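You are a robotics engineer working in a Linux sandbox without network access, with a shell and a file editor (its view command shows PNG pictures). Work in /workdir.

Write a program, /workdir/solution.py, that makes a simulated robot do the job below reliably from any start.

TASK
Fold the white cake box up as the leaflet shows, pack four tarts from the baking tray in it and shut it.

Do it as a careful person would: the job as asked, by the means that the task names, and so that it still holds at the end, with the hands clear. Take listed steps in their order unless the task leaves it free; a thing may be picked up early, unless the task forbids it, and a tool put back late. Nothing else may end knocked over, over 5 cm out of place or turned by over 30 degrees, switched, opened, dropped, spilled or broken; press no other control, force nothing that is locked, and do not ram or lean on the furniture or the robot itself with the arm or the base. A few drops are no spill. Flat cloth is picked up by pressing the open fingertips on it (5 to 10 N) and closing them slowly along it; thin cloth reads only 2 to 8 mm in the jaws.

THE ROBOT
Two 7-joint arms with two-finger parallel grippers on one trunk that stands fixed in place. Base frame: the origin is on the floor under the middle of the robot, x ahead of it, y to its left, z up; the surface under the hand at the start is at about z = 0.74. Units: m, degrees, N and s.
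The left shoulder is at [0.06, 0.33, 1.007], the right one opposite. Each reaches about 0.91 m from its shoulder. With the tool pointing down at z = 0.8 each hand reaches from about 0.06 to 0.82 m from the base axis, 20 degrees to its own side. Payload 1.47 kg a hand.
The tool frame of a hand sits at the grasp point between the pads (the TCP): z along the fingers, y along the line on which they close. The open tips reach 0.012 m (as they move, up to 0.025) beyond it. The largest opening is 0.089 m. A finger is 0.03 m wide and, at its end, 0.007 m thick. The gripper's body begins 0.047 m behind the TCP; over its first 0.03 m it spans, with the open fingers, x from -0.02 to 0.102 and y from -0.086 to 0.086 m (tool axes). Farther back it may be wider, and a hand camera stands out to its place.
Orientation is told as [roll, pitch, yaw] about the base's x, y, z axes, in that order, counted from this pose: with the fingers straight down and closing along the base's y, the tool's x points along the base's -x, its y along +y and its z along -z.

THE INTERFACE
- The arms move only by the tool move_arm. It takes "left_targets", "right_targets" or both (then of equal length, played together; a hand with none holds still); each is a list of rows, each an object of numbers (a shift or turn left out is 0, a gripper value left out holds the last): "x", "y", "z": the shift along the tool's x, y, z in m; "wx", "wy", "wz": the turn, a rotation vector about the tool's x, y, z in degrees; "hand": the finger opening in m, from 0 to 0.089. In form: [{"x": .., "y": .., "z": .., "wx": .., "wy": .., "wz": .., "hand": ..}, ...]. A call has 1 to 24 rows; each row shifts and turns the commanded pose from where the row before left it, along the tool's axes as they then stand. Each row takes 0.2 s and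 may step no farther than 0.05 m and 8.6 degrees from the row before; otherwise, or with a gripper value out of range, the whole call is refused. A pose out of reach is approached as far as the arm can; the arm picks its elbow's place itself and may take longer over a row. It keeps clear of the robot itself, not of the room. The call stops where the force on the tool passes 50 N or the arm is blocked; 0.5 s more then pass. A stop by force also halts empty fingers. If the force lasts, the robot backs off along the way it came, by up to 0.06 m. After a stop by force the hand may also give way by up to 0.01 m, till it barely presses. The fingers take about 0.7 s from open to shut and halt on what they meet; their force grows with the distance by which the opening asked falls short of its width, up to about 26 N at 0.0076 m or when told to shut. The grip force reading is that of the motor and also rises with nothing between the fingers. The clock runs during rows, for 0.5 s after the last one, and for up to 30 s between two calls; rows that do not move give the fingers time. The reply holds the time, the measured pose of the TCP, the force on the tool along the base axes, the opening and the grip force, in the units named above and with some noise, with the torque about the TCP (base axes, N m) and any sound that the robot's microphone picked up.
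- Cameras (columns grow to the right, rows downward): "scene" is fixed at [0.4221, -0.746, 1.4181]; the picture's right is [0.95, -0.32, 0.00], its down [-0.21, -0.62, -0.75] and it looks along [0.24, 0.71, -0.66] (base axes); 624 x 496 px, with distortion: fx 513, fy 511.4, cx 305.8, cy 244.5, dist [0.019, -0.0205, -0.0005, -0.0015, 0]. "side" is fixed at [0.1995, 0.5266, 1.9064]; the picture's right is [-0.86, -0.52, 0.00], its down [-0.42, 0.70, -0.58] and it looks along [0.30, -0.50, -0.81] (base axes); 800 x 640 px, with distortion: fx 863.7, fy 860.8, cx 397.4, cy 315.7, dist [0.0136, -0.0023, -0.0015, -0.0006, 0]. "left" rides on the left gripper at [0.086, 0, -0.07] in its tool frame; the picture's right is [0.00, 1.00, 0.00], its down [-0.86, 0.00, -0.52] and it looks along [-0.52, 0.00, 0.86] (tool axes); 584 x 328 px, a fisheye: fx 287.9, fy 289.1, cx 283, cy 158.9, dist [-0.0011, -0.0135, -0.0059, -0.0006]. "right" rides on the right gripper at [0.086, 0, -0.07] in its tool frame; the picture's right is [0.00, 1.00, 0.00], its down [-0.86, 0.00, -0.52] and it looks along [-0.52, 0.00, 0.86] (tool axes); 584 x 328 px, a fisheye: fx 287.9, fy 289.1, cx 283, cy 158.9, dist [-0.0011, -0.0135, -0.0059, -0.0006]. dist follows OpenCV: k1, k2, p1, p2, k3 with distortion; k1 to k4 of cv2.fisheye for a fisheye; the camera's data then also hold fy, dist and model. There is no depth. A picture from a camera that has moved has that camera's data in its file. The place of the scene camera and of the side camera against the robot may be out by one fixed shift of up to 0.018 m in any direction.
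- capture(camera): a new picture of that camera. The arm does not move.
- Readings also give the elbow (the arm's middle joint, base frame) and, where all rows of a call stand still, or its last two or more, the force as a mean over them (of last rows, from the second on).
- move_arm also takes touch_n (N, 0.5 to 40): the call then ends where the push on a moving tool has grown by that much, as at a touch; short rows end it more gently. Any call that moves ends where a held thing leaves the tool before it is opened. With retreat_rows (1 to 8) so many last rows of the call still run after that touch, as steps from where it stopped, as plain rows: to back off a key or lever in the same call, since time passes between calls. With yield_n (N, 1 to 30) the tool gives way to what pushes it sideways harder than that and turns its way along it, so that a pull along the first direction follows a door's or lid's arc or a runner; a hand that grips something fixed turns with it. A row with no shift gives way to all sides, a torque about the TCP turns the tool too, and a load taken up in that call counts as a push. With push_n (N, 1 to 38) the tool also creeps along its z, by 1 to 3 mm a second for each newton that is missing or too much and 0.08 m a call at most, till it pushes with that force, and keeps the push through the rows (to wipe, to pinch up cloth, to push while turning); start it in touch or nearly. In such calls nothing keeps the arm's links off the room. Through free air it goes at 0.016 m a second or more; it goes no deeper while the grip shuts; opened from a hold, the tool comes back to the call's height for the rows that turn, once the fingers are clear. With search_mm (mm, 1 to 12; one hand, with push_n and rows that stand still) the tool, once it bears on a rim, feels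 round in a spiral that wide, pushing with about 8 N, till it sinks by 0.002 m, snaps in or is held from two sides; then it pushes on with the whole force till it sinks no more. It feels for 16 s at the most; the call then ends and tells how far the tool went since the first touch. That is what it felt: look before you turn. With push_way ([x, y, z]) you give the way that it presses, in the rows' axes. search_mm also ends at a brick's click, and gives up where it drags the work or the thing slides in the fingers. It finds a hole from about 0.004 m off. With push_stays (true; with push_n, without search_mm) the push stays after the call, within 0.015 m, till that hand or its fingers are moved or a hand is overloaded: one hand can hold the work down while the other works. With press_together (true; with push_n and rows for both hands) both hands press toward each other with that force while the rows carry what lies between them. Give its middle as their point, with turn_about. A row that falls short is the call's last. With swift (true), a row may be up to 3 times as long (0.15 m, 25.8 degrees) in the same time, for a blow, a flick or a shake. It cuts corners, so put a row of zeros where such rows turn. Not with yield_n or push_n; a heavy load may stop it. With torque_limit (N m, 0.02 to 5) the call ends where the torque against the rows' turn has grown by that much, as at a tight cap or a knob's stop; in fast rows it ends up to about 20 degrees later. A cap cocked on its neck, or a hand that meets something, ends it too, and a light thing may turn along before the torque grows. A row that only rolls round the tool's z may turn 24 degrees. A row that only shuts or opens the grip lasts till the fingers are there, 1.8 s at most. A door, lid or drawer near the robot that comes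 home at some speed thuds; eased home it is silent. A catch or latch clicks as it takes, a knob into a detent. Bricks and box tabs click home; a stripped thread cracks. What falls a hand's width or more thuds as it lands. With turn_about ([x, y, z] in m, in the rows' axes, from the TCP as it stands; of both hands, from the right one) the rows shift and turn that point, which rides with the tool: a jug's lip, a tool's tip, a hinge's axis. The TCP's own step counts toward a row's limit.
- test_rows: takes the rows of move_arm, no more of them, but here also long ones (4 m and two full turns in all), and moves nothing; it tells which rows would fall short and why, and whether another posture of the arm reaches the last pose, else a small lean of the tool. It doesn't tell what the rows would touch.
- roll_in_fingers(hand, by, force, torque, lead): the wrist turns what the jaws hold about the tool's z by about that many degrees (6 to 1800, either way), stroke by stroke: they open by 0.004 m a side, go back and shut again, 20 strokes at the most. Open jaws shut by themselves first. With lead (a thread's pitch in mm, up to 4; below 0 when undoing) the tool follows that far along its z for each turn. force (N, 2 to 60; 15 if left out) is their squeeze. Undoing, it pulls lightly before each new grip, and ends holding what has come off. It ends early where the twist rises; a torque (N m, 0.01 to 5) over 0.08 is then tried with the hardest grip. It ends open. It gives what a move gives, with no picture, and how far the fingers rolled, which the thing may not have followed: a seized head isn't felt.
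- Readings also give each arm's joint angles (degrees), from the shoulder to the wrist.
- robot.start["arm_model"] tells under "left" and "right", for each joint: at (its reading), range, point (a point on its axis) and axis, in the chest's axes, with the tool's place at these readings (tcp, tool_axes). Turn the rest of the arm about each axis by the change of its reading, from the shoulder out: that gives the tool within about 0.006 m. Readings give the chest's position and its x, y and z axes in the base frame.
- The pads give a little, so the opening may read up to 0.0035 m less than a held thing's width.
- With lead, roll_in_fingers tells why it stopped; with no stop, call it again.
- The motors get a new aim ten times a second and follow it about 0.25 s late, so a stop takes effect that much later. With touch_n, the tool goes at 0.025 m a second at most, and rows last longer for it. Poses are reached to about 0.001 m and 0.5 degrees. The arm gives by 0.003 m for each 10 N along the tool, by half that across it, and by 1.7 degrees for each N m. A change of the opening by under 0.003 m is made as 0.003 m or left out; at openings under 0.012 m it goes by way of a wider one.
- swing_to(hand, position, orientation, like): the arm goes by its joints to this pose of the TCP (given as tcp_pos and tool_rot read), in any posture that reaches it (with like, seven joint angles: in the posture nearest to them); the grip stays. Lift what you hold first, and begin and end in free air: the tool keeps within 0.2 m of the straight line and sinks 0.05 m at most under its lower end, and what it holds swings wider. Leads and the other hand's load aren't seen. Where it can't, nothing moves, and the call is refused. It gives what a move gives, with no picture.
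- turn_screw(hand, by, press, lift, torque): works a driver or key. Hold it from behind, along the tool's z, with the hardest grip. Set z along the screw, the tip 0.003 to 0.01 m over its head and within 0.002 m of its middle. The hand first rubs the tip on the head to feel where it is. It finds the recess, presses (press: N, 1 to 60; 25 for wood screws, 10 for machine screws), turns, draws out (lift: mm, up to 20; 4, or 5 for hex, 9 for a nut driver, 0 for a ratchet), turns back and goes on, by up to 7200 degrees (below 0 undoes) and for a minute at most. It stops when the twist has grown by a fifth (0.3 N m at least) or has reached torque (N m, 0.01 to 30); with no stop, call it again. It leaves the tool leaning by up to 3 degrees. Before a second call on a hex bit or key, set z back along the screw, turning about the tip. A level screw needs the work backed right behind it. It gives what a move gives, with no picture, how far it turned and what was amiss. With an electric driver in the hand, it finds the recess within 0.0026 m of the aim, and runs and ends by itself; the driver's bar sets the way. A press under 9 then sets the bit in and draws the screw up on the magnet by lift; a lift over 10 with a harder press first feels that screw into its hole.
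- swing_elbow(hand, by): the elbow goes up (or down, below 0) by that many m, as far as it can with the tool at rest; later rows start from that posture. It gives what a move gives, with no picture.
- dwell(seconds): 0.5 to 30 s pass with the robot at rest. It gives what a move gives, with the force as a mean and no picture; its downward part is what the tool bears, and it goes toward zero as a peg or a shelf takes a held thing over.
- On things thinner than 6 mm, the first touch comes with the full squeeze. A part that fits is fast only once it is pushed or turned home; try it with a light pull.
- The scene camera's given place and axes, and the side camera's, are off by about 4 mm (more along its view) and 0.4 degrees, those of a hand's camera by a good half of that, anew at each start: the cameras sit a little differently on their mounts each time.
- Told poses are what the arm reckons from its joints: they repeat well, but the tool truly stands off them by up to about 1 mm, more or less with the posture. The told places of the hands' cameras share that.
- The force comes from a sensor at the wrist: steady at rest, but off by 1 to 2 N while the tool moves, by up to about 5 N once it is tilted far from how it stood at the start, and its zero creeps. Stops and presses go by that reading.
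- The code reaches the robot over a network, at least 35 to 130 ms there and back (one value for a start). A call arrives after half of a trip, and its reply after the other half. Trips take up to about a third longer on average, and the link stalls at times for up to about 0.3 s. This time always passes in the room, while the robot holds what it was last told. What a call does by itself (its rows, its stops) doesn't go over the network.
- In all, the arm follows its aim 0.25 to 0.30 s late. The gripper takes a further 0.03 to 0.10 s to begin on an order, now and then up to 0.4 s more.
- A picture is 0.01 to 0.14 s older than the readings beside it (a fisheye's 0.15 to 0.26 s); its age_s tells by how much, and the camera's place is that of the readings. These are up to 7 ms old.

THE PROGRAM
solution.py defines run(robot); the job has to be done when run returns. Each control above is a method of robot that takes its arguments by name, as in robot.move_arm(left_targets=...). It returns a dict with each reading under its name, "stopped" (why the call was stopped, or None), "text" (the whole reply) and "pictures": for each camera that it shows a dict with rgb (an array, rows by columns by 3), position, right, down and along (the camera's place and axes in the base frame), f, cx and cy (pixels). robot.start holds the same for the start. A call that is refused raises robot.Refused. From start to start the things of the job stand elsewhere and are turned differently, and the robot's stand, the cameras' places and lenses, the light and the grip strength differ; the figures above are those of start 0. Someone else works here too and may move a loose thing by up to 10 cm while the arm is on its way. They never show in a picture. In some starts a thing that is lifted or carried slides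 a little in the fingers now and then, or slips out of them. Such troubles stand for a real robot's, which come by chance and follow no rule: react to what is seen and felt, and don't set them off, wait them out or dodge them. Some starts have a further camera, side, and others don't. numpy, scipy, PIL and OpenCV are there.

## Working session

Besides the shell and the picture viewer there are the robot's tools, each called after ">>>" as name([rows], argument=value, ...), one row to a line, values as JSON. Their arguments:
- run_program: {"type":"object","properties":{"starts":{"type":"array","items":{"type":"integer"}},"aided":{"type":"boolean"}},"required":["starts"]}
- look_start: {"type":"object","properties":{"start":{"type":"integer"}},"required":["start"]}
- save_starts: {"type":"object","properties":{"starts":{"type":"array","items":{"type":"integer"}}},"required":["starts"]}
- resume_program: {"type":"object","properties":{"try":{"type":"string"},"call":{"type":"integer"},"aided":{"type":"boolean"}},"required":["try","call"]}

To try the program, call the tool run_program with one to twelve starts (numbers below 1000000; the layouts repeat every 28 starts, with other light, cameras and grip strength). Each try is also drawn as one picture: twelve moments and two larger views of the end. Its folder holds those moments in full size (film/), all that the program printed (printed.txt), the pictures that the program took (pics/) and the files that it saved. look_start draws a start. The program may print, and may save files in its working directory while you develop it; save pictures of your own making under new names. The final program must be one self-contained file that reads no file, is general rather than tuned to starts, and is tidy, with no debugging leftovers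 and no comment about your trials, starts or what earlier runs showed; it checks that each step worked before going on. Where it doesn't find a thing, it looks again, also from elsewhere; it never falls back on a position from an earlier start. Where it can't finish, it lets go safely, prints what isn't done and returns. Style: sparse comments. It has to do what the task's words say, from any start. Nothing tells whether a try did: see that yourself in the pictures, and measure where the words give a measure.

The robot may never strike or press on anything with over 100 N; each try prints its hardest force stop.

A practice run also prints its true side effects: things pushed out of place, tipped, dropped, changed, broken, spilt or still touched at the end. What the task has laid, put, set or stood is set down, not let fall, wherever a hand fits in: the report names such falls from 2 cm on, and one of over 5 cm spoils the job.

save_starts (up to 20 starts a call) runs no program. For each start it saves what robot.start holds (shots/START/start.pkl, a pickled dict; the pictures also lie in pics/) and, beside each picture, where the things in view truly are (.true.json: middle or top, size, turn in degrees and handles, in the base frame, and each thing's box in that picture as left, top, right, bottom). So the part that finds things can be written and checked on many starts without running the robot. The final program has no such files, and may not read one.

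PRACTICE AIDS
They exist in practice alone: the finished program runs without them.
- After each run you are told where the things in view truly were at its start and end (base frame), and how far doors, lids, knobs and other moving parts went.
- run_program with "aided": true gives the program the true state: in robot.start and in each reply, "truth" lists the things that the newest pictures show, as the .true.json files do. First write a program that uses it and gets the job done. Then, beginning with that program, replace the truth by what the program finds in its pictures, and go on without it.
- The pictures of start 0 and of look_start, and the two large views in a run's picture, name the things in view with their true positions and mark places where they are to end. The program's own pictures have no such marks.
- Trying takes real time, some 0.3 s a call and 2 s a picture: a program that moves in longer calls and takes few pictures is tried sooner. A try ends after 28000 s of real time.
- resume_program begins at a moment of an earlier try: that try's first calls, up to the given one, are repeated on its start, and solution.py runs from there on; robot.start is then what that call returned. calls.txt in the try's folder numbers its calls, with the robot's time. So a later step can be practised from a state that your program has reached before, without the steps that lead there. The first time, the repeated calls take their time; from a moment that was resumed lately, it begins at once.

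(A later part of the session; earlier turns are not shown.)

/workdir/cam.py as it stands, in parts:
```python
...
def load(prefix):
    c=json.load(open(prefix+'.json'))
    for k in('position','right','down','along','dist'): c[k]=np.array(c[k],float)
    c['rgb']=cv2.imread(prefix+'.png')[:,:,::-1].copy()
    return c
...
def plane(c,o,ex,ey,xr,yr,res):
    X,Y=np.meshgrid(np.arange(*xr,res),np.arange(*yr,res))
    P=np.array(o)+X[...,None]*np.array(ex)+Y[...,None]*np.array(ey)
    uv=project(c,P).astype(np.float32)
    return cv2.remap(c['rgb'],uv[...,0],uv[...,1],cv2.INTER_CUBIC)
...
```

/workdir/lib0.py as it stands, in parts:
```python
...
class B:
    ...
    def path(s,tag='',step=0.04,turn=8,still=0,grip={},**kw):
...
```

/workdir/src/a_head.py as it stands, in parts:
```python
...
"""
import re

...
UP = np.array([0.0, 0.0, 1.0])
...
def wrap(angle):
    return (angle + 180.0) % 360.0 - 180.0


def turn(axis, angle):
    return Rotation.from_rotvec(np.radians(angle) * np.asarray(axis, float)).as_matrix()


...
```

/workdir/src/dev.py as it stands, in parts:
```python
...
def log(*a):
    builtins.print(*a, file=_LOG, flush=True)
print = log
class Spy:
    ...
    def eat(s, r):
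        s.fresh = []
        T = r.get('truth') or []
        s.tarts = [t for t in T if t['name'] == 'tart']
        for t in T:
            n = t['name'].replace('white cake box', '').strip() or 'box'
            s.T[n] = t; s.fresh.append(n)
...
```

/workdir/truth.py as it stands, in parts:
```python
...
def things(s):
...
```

View /workdir/v/m.png

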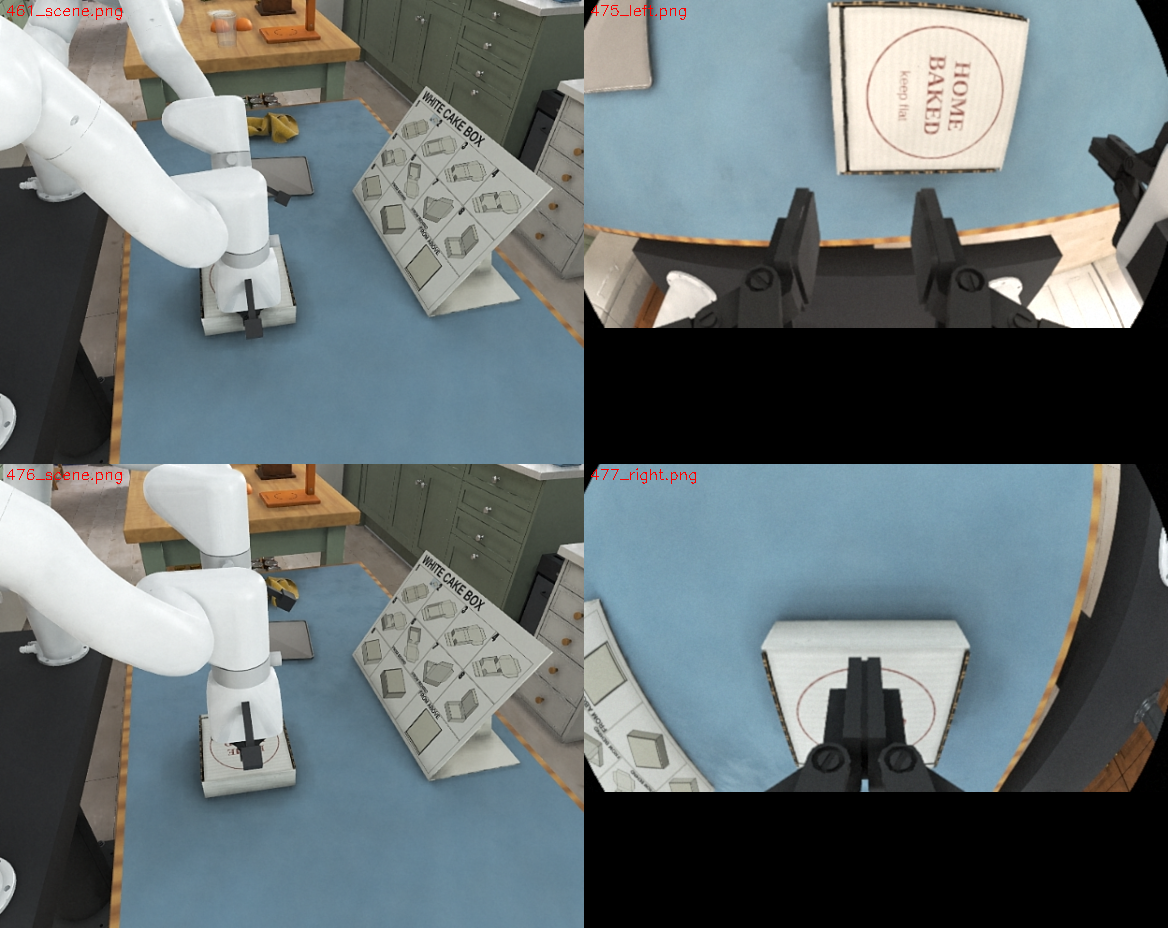

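```bash
cd /workdir; cat cam.py truth.py; ls shots/0 shots/0/pics; python3 - <<'E'
import pickle
s=pickle.load(open('shots/0/start.pkl','rb'))
print(s.keys()); print({k:(v if k!='rgb' else v.shape) for k,v in s['pictures']['left'].items()}); print({k:(v if k!='rgb' else v.shape) for k,v in s['pictures']['scene'].items()})
print(s['arm_model']['left'])
E
```

```text
import numpy as np, cv2, json
def load(prefix):
    c=json.load(open(prefix+'.json'))
    for k in('position','right','down','along','dist'): c[k]=np.array(c[k],float)
    c['rgb']=cv2.imread(prefix+'.png')[:,:,::-1].copy()
    return c
def project(c,P):
    P=np.asarray(P,float)-c['position']
    x,y,z=P@c['right'],P@c['down'],P@c['along']
    k=c['dist']
    if c['model']=='fisheye':
        r=np.hypot(x,y)+1e-12; t=np.arctan2(r,z); t2=t*t
        d=t*(1+t2*(k[0]+t2*(k[1]+t2*(k[2]+t2*k[3]))))
        d=np.where(t>1.35,10,d)
        u,v=x/r*d,y/r*d
    else:
        a,b=x/z,y/z; r2=a*a+b*b; g=1+r2*(k[0]+r2*(k[1]+r2*k[4]))
        u=a*g+2*k[2]*a*b+k[3]*(r2+2*a*a); v=b*g+k[2]*(r2+2*b*b)+2*k[3]*a*b
    return np.stack([c['cx']+c['f']*u,c['cy']+c['fy']*v],-1)
def plane(c,o,ex,ey,xr,yr,res):
    X,Y=np.meshgrid(np.arange(*xr,res),np.arange(*yr,res))
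    P=np.array(o)+X[...,None]*np.array(ex)+Y[...,None]*np.array(ey)
    uv=project(c,P).astype(np.float32)
    return cv2.remap(c['rgb'],uv[...,0],uv[...,1],cv2.INTER_CUBIC)
def grid(im,xr,yr,res,step=0.02):
    im=np.ascontiguousarray(im)
    for x in np.arange(np.ceil(xr[0]/step)*step,xr[1],step):
        i=int(round((x-xr[0])/res))
        cv2.putText(im,'%d'%round(x*1000),(i-10,12),0,0.35,(255,0,0))
        for y in np.arange(np.ceil(yr[0]/step)*step,yr[1],step):
            j=int(round((y-yr[0])/res))
            cv2.drawMarker(im,(i,j),(255,0,0),0,5,1)
            cv2.putText(im,'%d'%round(y*1000),(0,j+4),0,0.35,(255,0,0))
    return im
import json,glob
def things(s):
    out=[]
    for c in ['scene','side','left','right']:
        try: d=json.load(open(f'shots/{s}/pics/000_{c}.true.json'))
        except Exception: continue
        for t in d['things']:
            t={k:v for k,v in t.items() if k!='box'}
            if t not in out: out.append(t)
    return out
shots/0:
pics
start.pkl

shots/0/pics:
000_left.json
000_left.png
000_left.true.json
000_right.json
000_right.png
000_right.true.json
000_scene.json
000_scene.png
000_scene.true.json
000_side.json
000_side.png
000_side.true.json
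dict_keys(['stopped', 'text', 'time', 'left_tcp_pos', 'left_tool_rot', 'left_ft_force', 'left_torque', 'left_grip_width', 'left_grip_force', 'left_joint angles', 'left_elbow', 'right_tcp_pos', 'right_tool_rot', 'right_ft_force', 'right_torque', 'right_grip_width', 'right_grip_force', 'right_joint angles', 'right_elbow', 'chest position', 'chest axes', 'pictures', 'arm_model'])
{'position': array([0.3424, 0.1752, 1.0888]), 'right': array([-3.e-04,  1.e+00,  4.e-04]), 'down': array([0.8559, 0.    , 0.5171]), 'along': array([ 5.171e-01,  5.000e-04, -8.559e-01]), 'f': 287.9, 'cx': 283.0, 'cy': 158.9, 'fy': 289.1, 'dist': array([-0.0011, -0.0135, -0.0059, -0.0006]), 'model': 'fisheye', 'age_s': 0.249, 'rgb': (328, 584, 3)}
{'position': array([ 0.4221, -0.746 ,  1.4181]), 'right': array([ 0.9474, -0.3201,  0.    ]), 'down': array([-0.2108, -0.6238, -0.7527]), 'along': array([ 0.2409,  0.7131, -0.6584]), 'f': 513.0, 'cx': 305.8, 'cy': 244.5, 'fy': 511.4, 'dist': array([ 0.019 , -0.0205, -0.0005, -0.0015,  0.    ]), 'model': 'radial', 'age_s': 0.098, 'rgb': (496, 624, 3)}
{'at': [73.24, -21.99, -43.58, 123.62, -15.63, 73.28, -143.59], 'range': [[-175.0, 175.0], [-116.0, 118.0], [-175.0, 175.0], [-3.0, 181.0], [-175.0, 175.0], [-95.0, 178.0], [-175.0, 175.0]], 'point': [[0.06, 0.33, 0.0], [0.06, 0.33, 0.0], [0.0284, 0.435, 0.2717], [0.0732, 0.4117, 0.2859], [0.3668, 0.221, 0.2589], [0.3668, 0.221, 0.2589], [0.428, 0.1759, 0.162]], 'axis': [[0.0, 0.0, -1.0], [0.9575, 0.2883, 0.0], [0.1079, -0.3585, -0.9273], [0.5094, 0.8209, -0.2581], [-0.7707, 0.5686, 0.2875], [0.5937, 0.8047, 0.0001], [-0.0002, 0.0001, 1.0]], 'slides': [False, False, False, False, False, False, False], 'tcp': [0.428, 0.1759, 0.0122], 'tool_axes': [[-1.0, 0.0002, -0.0002], [0.0002, 1.0, -0.0001], [0.0002, -0.0001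, -1.0]]}
```

```bash
cd /workdir; cat > /tmp/a.py <<'E'
import sys; sys.path.insert(0,'/workdir')
from cam import *; from truth import things
ims=[]
for s in range(28):
    T=things(s); b=[t for t in T if t['name']=='white cake box'][0]; tr=[t for t in T if 'tray' in t['name']]
    z=b['centre'][2]
    print(s,[round(1000*v) for v in b['centre']],b['yaw'],b.get('size'),[(round(1000*t['centre'][0]),round(1000*t['centre'][1]),t['yaw']) for t in tr][:1])
    row=[]
    for cam,yr in (('left',(-0.5,0.0)),('right',(0.0,0.7))):
        c=load(f'shots/{s}/pics/000_{cam}')
        row.append(plane(c,[0,0,z],[0,-1,0],[-1,0,0],yr,(-1.0,-0.2),0.004))
    im=np.ascontiguousarray(np.hstack(row)); cv2.putText(im,str(s),(5,195),0,0.6,(255,255,0),2)
    cv2.drawMarker(im,(int((0.5+0.19)/0.004),int((1-0.49)/0.004)),(255,0,0),0,9,2)
    ims.append(im)
ims+= [ims[0]*0]*2
cv2.imwrite('v/m.png',np.vstack([np.hstack(ims[i:i+5]) for i in range(0,30,5)])[:,:,::-1])
E
python3 /tmp/a.py
```

```text
0 [651, -235, 741] 91.0 [0.163, 0.173, 0.003] [(637, 171, 103.0)]
1 [605, -146, 751] -170.0 [0.163, 0.173, 0.003] [(572, 174, 62.0)]
2 [611, -182, 742] -172.0 [0.163, 0.173, 0.003] [(607, 194, 112.0)]
3 [623, -69, 745] -179.0 [0.163, 0.173, 0.003] [(609, 281, -6.0)]
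4 [671, -179, 735] -173.0 [0.163, 0.173, 0.003] [(649, 162, 140.0)]
5 [655, -297, 732] -173.0 [0.163, 0.173, 0.003] [(698, 81, -57.0)]
6 [596, -144, 749] 143.0 [0.163, 0.173, 0.003] []
7 [649, -133, 744] -179.0 [0.163, 0.173, 0.003] [(617, 201, -108.0)]
8 [599, -191, 732] 173.0 [0.163, 0.173, 0.003] []
9 [714, -209, 750] 159.0 [0.163, 0.173, 0.003] [(662, 179, 141.0)]
10 [627, -241, 736] 170.0 [0.163, 0.173, 0.003] [(557, 145, 18.0)]
11 [667, -175, 744] -170.0 [0.163, 0.173, 0.003] [(684, 154, -13.0)]
12 [661, -148, 748] 175.0 [0.163, 0.173, 0.003] []
13 [634, -183, 740] -164.0 [0.163, 0.173, 0.003] [(611, 157, 9.0)]
14 [576, -234, 735] 161.0 [0.163, 0.173, 0.003] []
15 [653, -244, 735] -170.0 [0.163, 0.173, 0.003] []
16 [618, -151, 747] 163.0 [0.163, 0.173, 0.003] []
17 [690, -139, 741] 152.0 [0.163, 0.173, 0.003] []
18 [619, -133, 748] 146.0 [0.163, 0.173, 0.003] []
19 [661, -205, 748] 176.0 [0.163, 0.173, 0.003] []
20 [631, -171, 733] -163.0 [0.163, 0.173, 0.003] [(697, 127, -17.0)]
21 [653, -210, 734] 52.0 [0.163, 0.173, 0.003] [(652, 188, 169.0)]
22 [609, -195, 738] -176.0 [0.163, 0.173, 0.003] [(627, 122, -54.0)]
23 [624, -262, 745] 170.0 [0.163, 0.173, 0.003] [(628, 118, -179.0)]
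24 [680, -206, 746] 163.0 [0.163, 0.173, 0.003] [(693, 125, 94.0)]
25 [640, -181, 736] -172.0 [0.163, 0.173, 0.003] []
26 [613, -100, 750] -173.0 [0.163, 0.173, 0.003] [(636, 233, -84.0)]
27 [674, -151, 742] 143.0 [0.163, 0.173, 0.003] []
```

View /workdir/v/m.png

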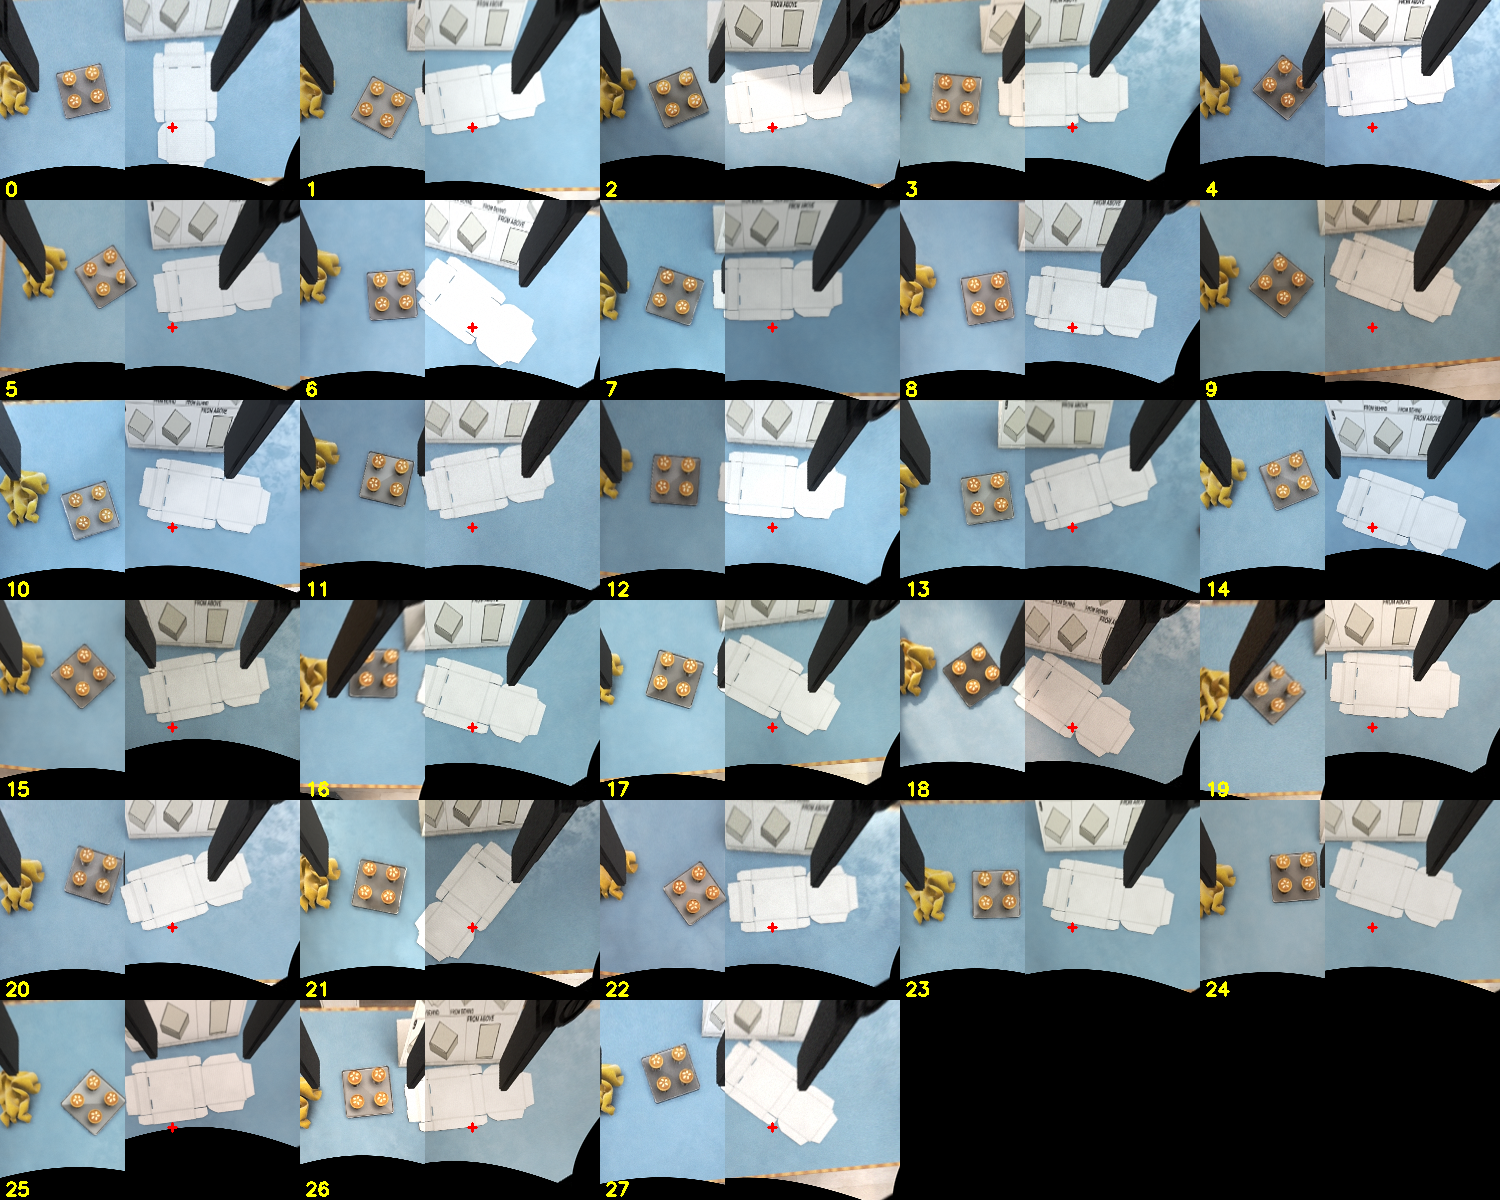

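```bash
cd /workdir; cat > src/c_model.py <<'E'
CARD = 2.8
HALF_X, HALF_Y, WALL = 81.6, 86.6, 43.0
EAR_Y, WING_X = 83.2, 77.2
FRONT_LENGTH, LID_LENGTH = 91.4, 163.0
SIDES = (1, -1)


def blank_panels():
    """The panels of the flat blank: parent, way from the crease outward, and outline."""

    def mirrored(*half):
        return [*half, *((-x, y) for x, y in reversed(half))]

    panels = {
        'floor': (None, (0, 1), mirrored((81.6, -86.6), (81.6, 86.6))),
        'front': ('floor', (0, -1), mirrored((83, -86.6), (83, -129.6))),
        'top': ('front', (0, -1), mirrored((80, -129.6), (80, -136.5))),
        'inner': ('top', (0, -1), mirrored((79.5, -136.5), (76, -178), (63, -178), (61, -181),
                                           (30, -181), (28, -178))),
        'back': ('floor', (0, 1), mirrored((82.5, 86.6), (82.5, 129.6))),
        'lid': ('back', (0, 1), mirrored((78, 129.6), (78, 292.6))),
        'flap': ('lid', (0, 1), mirrored((73, 292.6), (62, 327.5))),
    }
    for s in SIDES:
        for name, parent, way, outline in (
                ('side', 'floor', (s, 0), [(81.6, -83.2), (124.6, -83.2), (124.6, 83.2), (81.6, 83.2)]),
                ('front ear', ('side', s), (0, -1),
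                 [(84.6, -83.2), (122.8, -83.2), (122.8, -119), (113, -139.5), (84.6, -139.5)]),
                ('back ear', ('side', s), (0, 1),
                 [(84.6, 83.2), (122.8, 83.2), (122.8, 113), (113, 133), (84.6, 133)]),
                ('wing', 'lid', (s, 0),
                 [(77.2, 134), (91, 141), (99, 150), (111.5, 175), (111.5, 270), (77.2, 284)])):
            panels[name, s] = (parent, way, [(s * x, y) for x, y in outline])
    return panels


def outline_samples(outline, spacing=7.0):
    """Points along an outline with their tangents; corners come with no tangent."""
    corners = np.array([(x, y, CARD / 2) for x, y in outline])
    points, tangents = [], []
    for a, b in zip(corners, np.roll(corners, -1, axis=0)):
        length = np.linalg.norm(b - a)
        count = max(1, round(length / spacing))
        points += [a + (b - a) * i / count for i in range(count)]
        tangents += [(b - a) / length * (i > 0) for i in range(count)]
    return np.array(points), np.array(tangents)


PANELS = blank_panels()
SAMPLES = {name: outline_samples(panel[2]) for name, panel in PANELS.items()}
PANEL_ENDS = np.cumsum([len(points) for points, _ in SAMPLES.values()])


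def card_shape(state):
    """Outline points, tangents and face normals of the card, placed and folded as in state."""
    placed = {None: (turn(UP, state['yaw']), np.array([state['x'], state['y'], state['z']]))}
    parts = []
    for name, (parent, way, _) in PANELS.items():
        points, tangents = SAMPLES[name]
        axes, origin = placed[parent]
        folded = axes @ turn([way[1], -way[0], 0], state[name])
        origin = origin + (axes - folded) @ points[0]
        placed[name] = folded, origin
        parts.append([points @ folded.T + origin, tangents @ folded.T,
                      np.broadcast_to(folded[:, 2], points.shape)])
    return np.concatenate(parts, axis=1)


def card_mask(state, project, size):
    points, _, normals = card_shape(state)
    mask = np.zeros(size, np.uint8)
    for layer in (-0.5, -0.17, 0.17, 0.5):
        pixels = np.round(project(points + layer * CARD * normals) * 16).astype(np.int32)
        for outline in np.split(pixels, PANEL_ENDS[:-1]):
            cv2.fillPoly(mask, [outline], 1, shift=4)
    return mask
E
cat > src/d_sight.py <<'E'
def lookup(image, pixels, outside=np.nan):
    pixels = np.asarray(pixels, np.float32)
    flat = pixels.reshape(len(pixels), -1, 2)
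    values = cv2.remap(image.astype(np.float32, copy=False), flat, None, cv2.INTER_LINEAR,
                       borderValue=(outside,) * 3)
    return values.reshape(pixels.shape[:-1] + image.shape[2:])


def disc(radius):
    return cv2.getStructuringElement(cv2.MORPH_ELLIPSE, (2 * radius + 1,) * 2)


def slopes(image, blur):
    smooth = cv2.GaussianBlur(image.astype(np.float32), (0, 0), blur)
    return np.nan_to_num(np.dstack(np.gradient(smooth)))


class View:
    """A picture of a hand's camera."""

    def __init__(self, hand, picture):
        self.hand = hand
        self.lens = picture
        self.rgb = cv2.GaussianBlur(np.asarray(picture['rgb'], np.float32), (0, 0), 0.7)
        self.size = self.rgb.shape[:2]
        brightness = self.rgb.max(axis=2)
        dark = (brightness < 0.36 * np.percentile(brightness, 75)).astype(np.uint8)
        self.hidden = cv2.dilate(cv2.erode(dark, disc(4)), disc(7))
        # The mat is blue in light and shade; the card and its cut edges are not.
        self.warmth = np.log((self.rgb[..., 0] + 20) / (self.rgb[..., 2] + 20))
        self.warmth[self.hidden > 0] = np.nan

    def camera(self, state):
        axes = np.array([self.lens[key] for key in ('right', 'down', 'along')]).T
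        mount = np.array([state[self.hand, i] for i in range(6)])
        return 1000 * np.array(self.lens['position']) + axes @ mount[:3], axes @ turn(mount[3:], 1)

    def project(self, state, points):
        place, axes = self.camera(state)
        seen = (points - place) @ axes
        aside = np.hypot(seen[..., 0], seen[..., 1]) + 1e-9
        angle = np.arctan2(aside, seen[..., 2])
        bent = angle * np.polyval([*self.lens['dist'][3::-1], 1], np.minimum(angle, 1.2) ** 2)
        scale, middle = [self.lens['f'], self.lens['fy']], [self.lens['cx'], self.lens['cy']]
        return seen[..., :2] * (bent / aside)[..., None] * scale + middle

    def hide(self, state, balls):
        place, _ = self.camera(state)
        ways = Rotation.create_group('I').apply([0.3, 0.1, 0.95])
        for middle, radius in balls:
            pixels = self.project(state, middle + radius * ways)
            if np.linalg.norm(middle - place) > radius and np.ptp(pixels, axis=0).max() < 900:
                cv2.fillConvexPoly(self.hidden, cv2.convexHull(pixels.astype(np.int32)), 1)
        self.warmth[self.hidden > 0] = np.nan

    def edges(self, state, reach):
        """Looks across the card's expected silhouette for the step from card to mat."""
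        points, tangents, normals = card_shape(state)
        pixels = self.project(state, points)
        along = self.project(state, points + tangents) - pixels
        scale = np.linalg.norm(along, axis=1)
        index = np.tile(np.flatnonzero(scale > 0.25), 2)
        along = along[index] / scale[index, None]
        along[len(index) // 2:] *= -1
        out = along[:, ::-1] * [1, -1]
        face = np.sum((self.project(state, points + CARD / 2 * normals) - pixels)[index] * out, axis=1)
        pixels = pixels[index] + abs(face)[:, None] * out
        mask = card_mask(state, lambda p: self.project(state, p), self.size)
        beyond = pixels[:, None] + np.array([2, 4, 6])[:, None] * out[:, None]
        free = lookup(mask | self.hidden, beyond, 1).max(axis=1) < 0.5
        if not free.any():
            return None
        index, face, pixels, along, out = (a[free] for a in (index, face, pixels, along, out))
        steps = np.arange(-reach - 2, reach + 2.1, 0.25)
        lines = pixels[:, None] + steps[:, None] * out[:, None]
        warmth = np.mean([lookup(self.warmth, lines + a * along[:, None]) for a in (-2, 0, 2)], axis=0)
        drop = np.nan_to_num(warmth[:, :-16] + warmth[:, 4:-12] - warmth[:, 12:-4] - warmth[:, 16:]) / 2
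        steps = steps[8:-8]
        best = np.argmax(drop * (1 - 0.3 * (steps / reach) ** 2), axis=1)
        found = (drop[np.arange(len(best)), best] > 0.06) & (abs(steps[best]) < reach)
        return Edges(index, np.sign(face)[:, None], out, pixels + steps[best, None] * out, found)


Edges = namedtuple('Edges', 'index face out pixels found')


def fit_card(views, state, doubts, reaches=(12, 8, 5, 3)):
    """Fits the entries of state that are in doubt; also gives the share of edges that agree."""
    keys = list(doubts)
    spread = np.array([doubts[key] for key in keys], float)
    prior = np.array([state[key] for key in keys], float)
    change = np.zeros(len(keys) + len(views))

    def changed(change):
        return {**state, **dict(zip(keys, prior + spread * change[:len(keys)]))}

    def misses(change):
        guess = changed(change)
        points, _, normals = card_shape(guess)
        parts = []
        for view, edges, bloom in zip(views, seen, change[len(keys):]):
            if edges:
                pixels = view.project(guess, points[edges.index] + CARD / 2 * edges.face * normals[edges.index])
                parts.append(np.sum((pixels - edges.pixels) * edges.out, axis=1)[edges.found] + 0.3 * (1 + bloom))
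        return np.concatenate(parts)

    for reach in reaches:
        seen = [view.edges(changed(change), reach) for view in views]
        if sum(edges.found.sum() for edges in seen if edges) < 15:
            return state, 0.0
        for _ in range(3):
            miss = misses(change)
            rates = np.array([misses(change + d) - miss for d in 0.01 * np.eye(len(change))]) / 0.01
            weights = 0.5 / (1 + (miss / (0.4 * reach)) ** 2) ** 2
            normal = rates * weights @ rates.T + np.eye(len(change))
            change -= np.linalg.solve(normal, rates * weights @ miss + change)
    expected = sum(len(edges.found) for edges in seen if edges)
    return changed(change), np.sum(abs(misses(change)) < 1.5) / max(expected, 60)


def table_grid(middle, half, cell):
    steps = np.arange(-half, half + 1) * cell
    return np.asarray(middle) + np.dstack([*np.meshgrid(steps, steps), np.zeros((len(steps),) * 2)])


def search_card(views, state, span, turns):
    """Slides and turns the card's silhouette over the table to where it matches best."""
    cell, half = 4.0, 90
    middle = np.array([state['x'], state['y'], state['z']])
    grid = table_grid(middle, half + int(span / cell), cell)
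    fields = []
    for view in views:
        field = slopes(lookup(view.warmth, view.project(state, grid)), 0.8)
        fields.append(field / (np.linalg.norm(field, axis=2, keepdims=True) + np.float32(0.04)))
    best = (-np.inf, state)
    for angle in turns:
        guess = {**state, 'yaw': state['yaw'] + angle}
        score = 0
        for view, field in zip(views, fields):
            eye = view.camera(state)[0] - middle

            def shadow(points):
                rays = points - middle - eye
                return (eye + rays * eye[2] / np.maximum(-rays[:, 2:], 20))[:, :2] / cell + half

            outline = slopes(card_mask(guess, shadow, (2 * half + 1,) * 2), 1.2)
            score = score + cv2.matchTemplate(field, outline, cv2.TM_CCORR)
        _, peak, _, (column, row) = cv2.minMaxLoc(score)
        if peak > best[0]:
            x, y, _ = grid[row + half, column + half]
            best = (peak, {**guess, 'x': x, 'y': y})
    return best[1]


def flat_state():
    state = dict.fromkeys([*PANELS, *((hand, i) for hand in HANDS for i in range(6))], 0.0)
    return {**state, 'x': 580.0, 'y': -100.0, 'z': 740.0, 'yaw': 180.0}
E
sed -i 's/^import re$/import re\nfrom collections import namedtuple/' src/a_head.py
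cat > vt.py <<'E'
import glob,json,time,sys,pickle
for f in sorted(glob.glob('/workdir/src/[a-d]_*.py')): exec(open(f).read())
from cam import load
from truth import things
def overlay(view,state,scale=2,reach=3):
    im=cv2.resize(np.ascontiguousarray(view.lens['rgb'][:,:,::-1]),None,fx=scale,fy=scale,interpolation=cv2.INTER_CUBIC)
    h=cv2.resize(view.hidden,None,fx=scale,fy=scale)>0; im[h]=im[h]//2+np.array([60,0,60],np.uint8)
    P=view.project(state,card_shape(state)[0]); T=lambda p:((p+0.5)*scale-0.5)
    for o in np.split(P,PANEL_ENDS[:-1]): cv2.polylines(im,[np.round(T(o)*16).astype(np.int32)],True,(0,0,255),1,cv2.LINE_AA,4)
    e=view.edges(state,reach)
    if e:
        for p,f in zip(e.pixels,e.found): cv2.circle(im,tuple(np.round(T(p)).astype(int).tolist()),2,(0,200,0) if f else (0,255,255),-1)
    return im
def montage(ims,n=2):
    while len(ims)%n: ims=ims+[ims[0]*0]
    cv2.imwrite('/workdir/v/m.png',np.vstack([np.hstack(ims[i:i+n]) for i in range(0,len(ims),n)]))
E
cat > /tmp/a.py <<'E'
import sys; sys.path.insert(0,'/workdir')
from vt import *
ims=[]
for s in range(28):
    b=[t for t in things(s) if t['name']=='white cake box'][0]
    t0=time.time()
    views=[View(h,load(f'shots/{s}/pics/000_{h}')) for h in HANDS]
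    st=search_card(views,flat_state(),260,range(0,360,4)); t1=time.time()
    d={'x':20,'y':20,'z':8,'yaw':5}; d.update({(h,i):(2 if i<3 else .25) for h in HANDS for i in range(6)})
    st2,q=fit_card(views,st,d)
    e=lambda st:np.round([st['x']-1000*b['centre'][0],st['y']-1000*b['centre'][1],st['z']+1.4-1000*b['centre'][2],wrap(st['yaw']-b['yaw'])],1)
    print(s,e(st),e(st2),'q%.2f'%q,'%.1f %.1f'%(t1-t0,time.time()-t1))
    if s in(3,18): ims.append(overlay(views[1],st2,2))
montage(ims,1)
E
python3 /tmp/a.py
```

```text
0 [-3.  -1.   0.4  1. ] [-0.7 -2.1  0.9  0.2] q0.97 1.0 0.1
1 [ 7.  -2.  -9.6 -2. ] [-0.5 -0.1 -1.3 -0.4] q0.99 1.0 0.1
2 [ 1.   2.  -0.6  0. ] [ 0.8 -0.7 -0.9  0.6] q1.00 0.9 0.1
3 [ 1.  -7.  -3.6 -1. ] [-3.9 -1.7  5.5  0.1] q1.00 0.9 0.1
4 [-3.  -1.   6.4  1. ] [ 0.5  0.2  2.8 -0.1] q1.00 1.0 0.1
5 [-11.    5.    9.4   1. ] [-3.7 -2.4 -1.9  0.1] q0.99 0.9 0.1
6 [ 4.  -8.  -7.6  1. ] [-1.6 -2.   5.1 -0.2] q0.99 0.9 0.1
7 [-1.  -3.  -2.6 -1. ] [-2.2 -1.8 -0.3 -0.6] q0.99 0.9 0.1
8 [-7.   3.   9.4 -1. ] [-2.   1.6  3.9 -0.6] q0.99 0.9 0.1
9 [ 6.  -7.  -8.6  1. ] [-4.2 -1.6  2.8  0.3] q0.97 1.0 0.1
10 [-3.  -7.   5.4 -2. ] [-1.8 -3.7  3.4 -0.1] q1.00 0.9 0.1
11 [ 1.  -1.  -2.6  2. ] [ 0.7 -0.9  0.6  0.5] q0.99 1.0 0.1
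12 [ 3.  -8.  -6.6  1. ] [-2.  -1.5  3.   0.2] q0.98 1.0 0.1
13 [-2.  -5.   1.4  0. ] [-5.1 -3.1  5.9  0.1] q0.99 1.0 0.1
14 [-8.   2.   6.4 -1. ] [-1.8 -1.  -1.6 -0.1] q1.00 1.0 0.1
15 [-5.   4.   6.4 -2. ] [-0.  -1.6 -2.   0.2] q0.99 1.0 0.1
16 [ 2.  -5.  -5.6  1. ] [-0.5 -0.5  0.8 -0.2] q0.99 1.0 0.1
17 [ 2.  -5.   0.4  0. ] [-2.2 -0.1  4.9 -0.3] q0.95 1.0 0.1
18 [ 1.  -7.  -6.6 -2. ] [-0.9 -2.  -2.4 -0.6] q0.97 1.0 0.1
19 [ 3.  -3.  -6.6  0. ] [-0.8  1.7  1.2 -0.2] q0.98 1.0 0.1
20 [-3.   3.   8.4 -1. ] [ 0.7  0.6  2.4 -0.1] q0.99 1.0 0.1
21 [-5.  -2.   7.4  0. ] [-1.3 -2.7  2.2 -0.3] q0.99 1.0 0.1
22 [-5.  -1.   3.4  0. ] [-2.8  1.   2.4  0.4] q1.00 0.9 0.1
23 [ 4.  -2.  -3.6 -2. ] [-3.   2.5  2.2 -0.2] q1.00 0.9 0.1
24 [ 0.  -6.  -4.6  1. ] [-2.  -2.5  2.6 -0.6] q0.97 0.9 0.1
25 [-4.  -3.   5.4  0. ] [-3.1 -2.2  4.  -0.3] q1.00 1.0 0.1
26 [-1.  -8.  -8.6  1. ] [-2.  -2.4 -1.1 -0.6] q0.85 0.9 0.1
27 [-2.  -1.  -0.6  1. ] [-1.4 -2.3 -1.3 -0. ] q0.98 0.9 0.1
```

View /workdir/v/m.png

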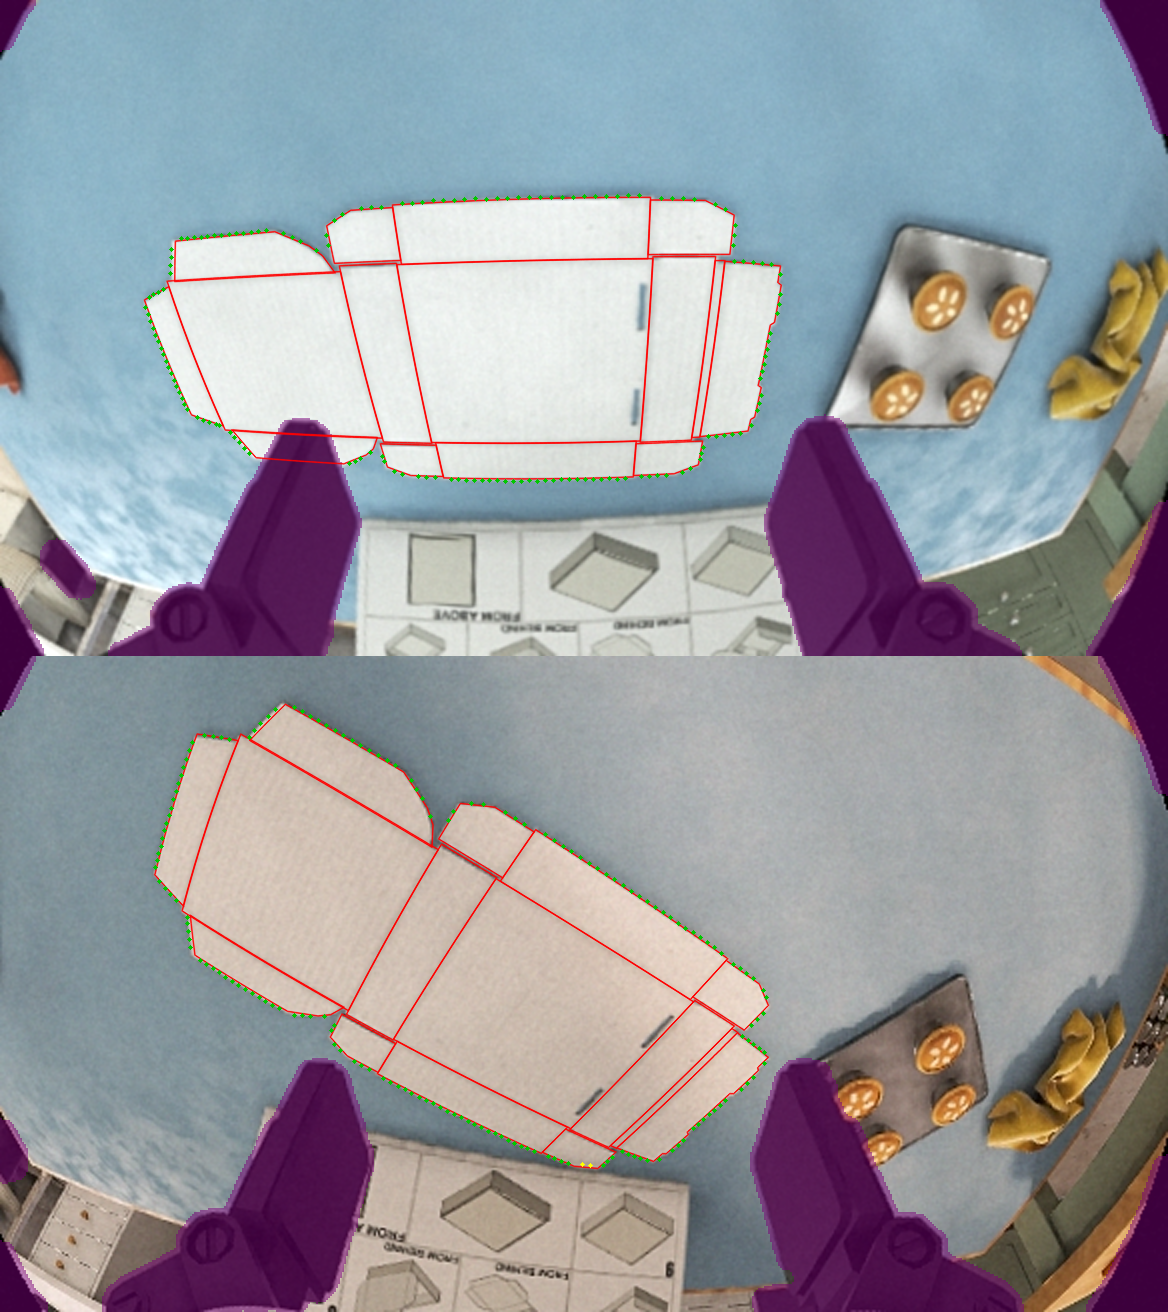

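```bash
cd /workdir; cat > /tmp/a.py <<'E'
import sys; sys.path.insert(0,'/workdir')
from vt import *
acc={}
for s in range(28):
    b=[t for t in things(s) if t['name']=='white cake box'][0]
    views=[View(h,load(f'shots/{s}/pics/000_{h}')) for h in HANDS]
    st={**flat_state(),'x':1000*b['centre'][0],'y':1000*b['centre'][1],'z':1000*b['centre'][2]-1.4,'yaw':b['yaw']}
    d={'x':.3,'y':.3,'z':.3,'yaw':.3}; d.update({(h,i):(2 if i<3 else .25) for h in HANDS for i in range(6)})
    st,q=fit_card(views,st,d)
    acc.setdefault('m',[]).extend([[st[h,i] for i in range(6)] for h in HANDS])
    P,T,N=card_shape(st)
    for v in views:
        e=v.edges(st,3)
        p=P[e.index]+1.4*e.face*N[e.index]; px=v.project(st,p)
        sc=abs(np.sum((v.project(st,p+np.cross(T[e.index],UP))-px)*e.out,1))
        r=np.sum((e.pixels-px)*e.out,1)/sc
        for i,x,f,k in zip(e.index,r,e.found,sc):
            if f and k>0.55: acc.setdefault(i,[]).append(x)
print(np.mean(acc['m'],0).round(2),np.std(acc['m'],0).round(2))
F=np.concatenate([p for p,_ in SAMPLES.values()]); TT=np.concatenate([t for _,t in SAMPLES.values()])
line=[]
for i in range(len(F)):
    if not TT[i].any():
        if line: print(start,' '.join(line))
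        line=[]; start=F[i,:2]
    elif len(acc.get(i,[]))>3: line.append('%.1f'%np.median(acc[i]))
E
python3 /tmp/a.py; ./M @026 333 336 339 378
```

```text
[ 0.48  0.26  0.93 -0.09  0.08 -0.02] [0.88 0.89 1.73 0.1  0.16 0.12]
[  79.5 -136.5] -0.2 0.0 0.0 0.3 0.0
[  76. -178.] 0.4
[  61. -181.] 0.4 0.4 0.4
[  28. -178.] 0.4 0.4 0.4 0.4 0.5 0.5 0.9
[ -30. -181.] 0.5 0.5 0.5
[ -63. -178.] 0.9
[ 78.  129.6] 0.7
[ 73.  292.6] 0.0 -0.4 -0.4 -0.4
[ 62.  327.5] 0.4 0.4 0.6 0.7 0.4 0.4 0.9 0.8 0.5 0.8
[124.6 -83.2] 0.4 0.4 0.4 0.4 0.4 0.4 0.4 0.4 0.4 0.4 0.4 0.4 0.6 0.4 0.4 0.4 0.4 0.4 0.4 0.4 0.4 0.4 0.4
[122.8 -83.2] 0.7 0.4 0.4 0.4
[ 122.8 -119. ] 0.5 0.4
[ 113.  -139.5] 0.7 0.8 0.7
[122.8  83.2] 0.4 0.4 0.4
[122.8 113. ] 0.8 0.8
[113. 133.] 0.9 1.0
[ 91. 141.] -0.4
[ 99. 150.] 0.3 0.6 0.7
[111.5 175. ] 0.8 0.8 0.8 0.8 0.8 0.8 0.8 0.9 0.8 0.8 0.8 0.8 0.9
[111.5 270. ] 2.5 2.6 2.4 2.4
[-113.  -139.5] 0.9 0.9
[-113.  133.] 1.2 1.0
[-91. 141.] 0.4
[-99. 150.] 1.0 1.1 1.3
```

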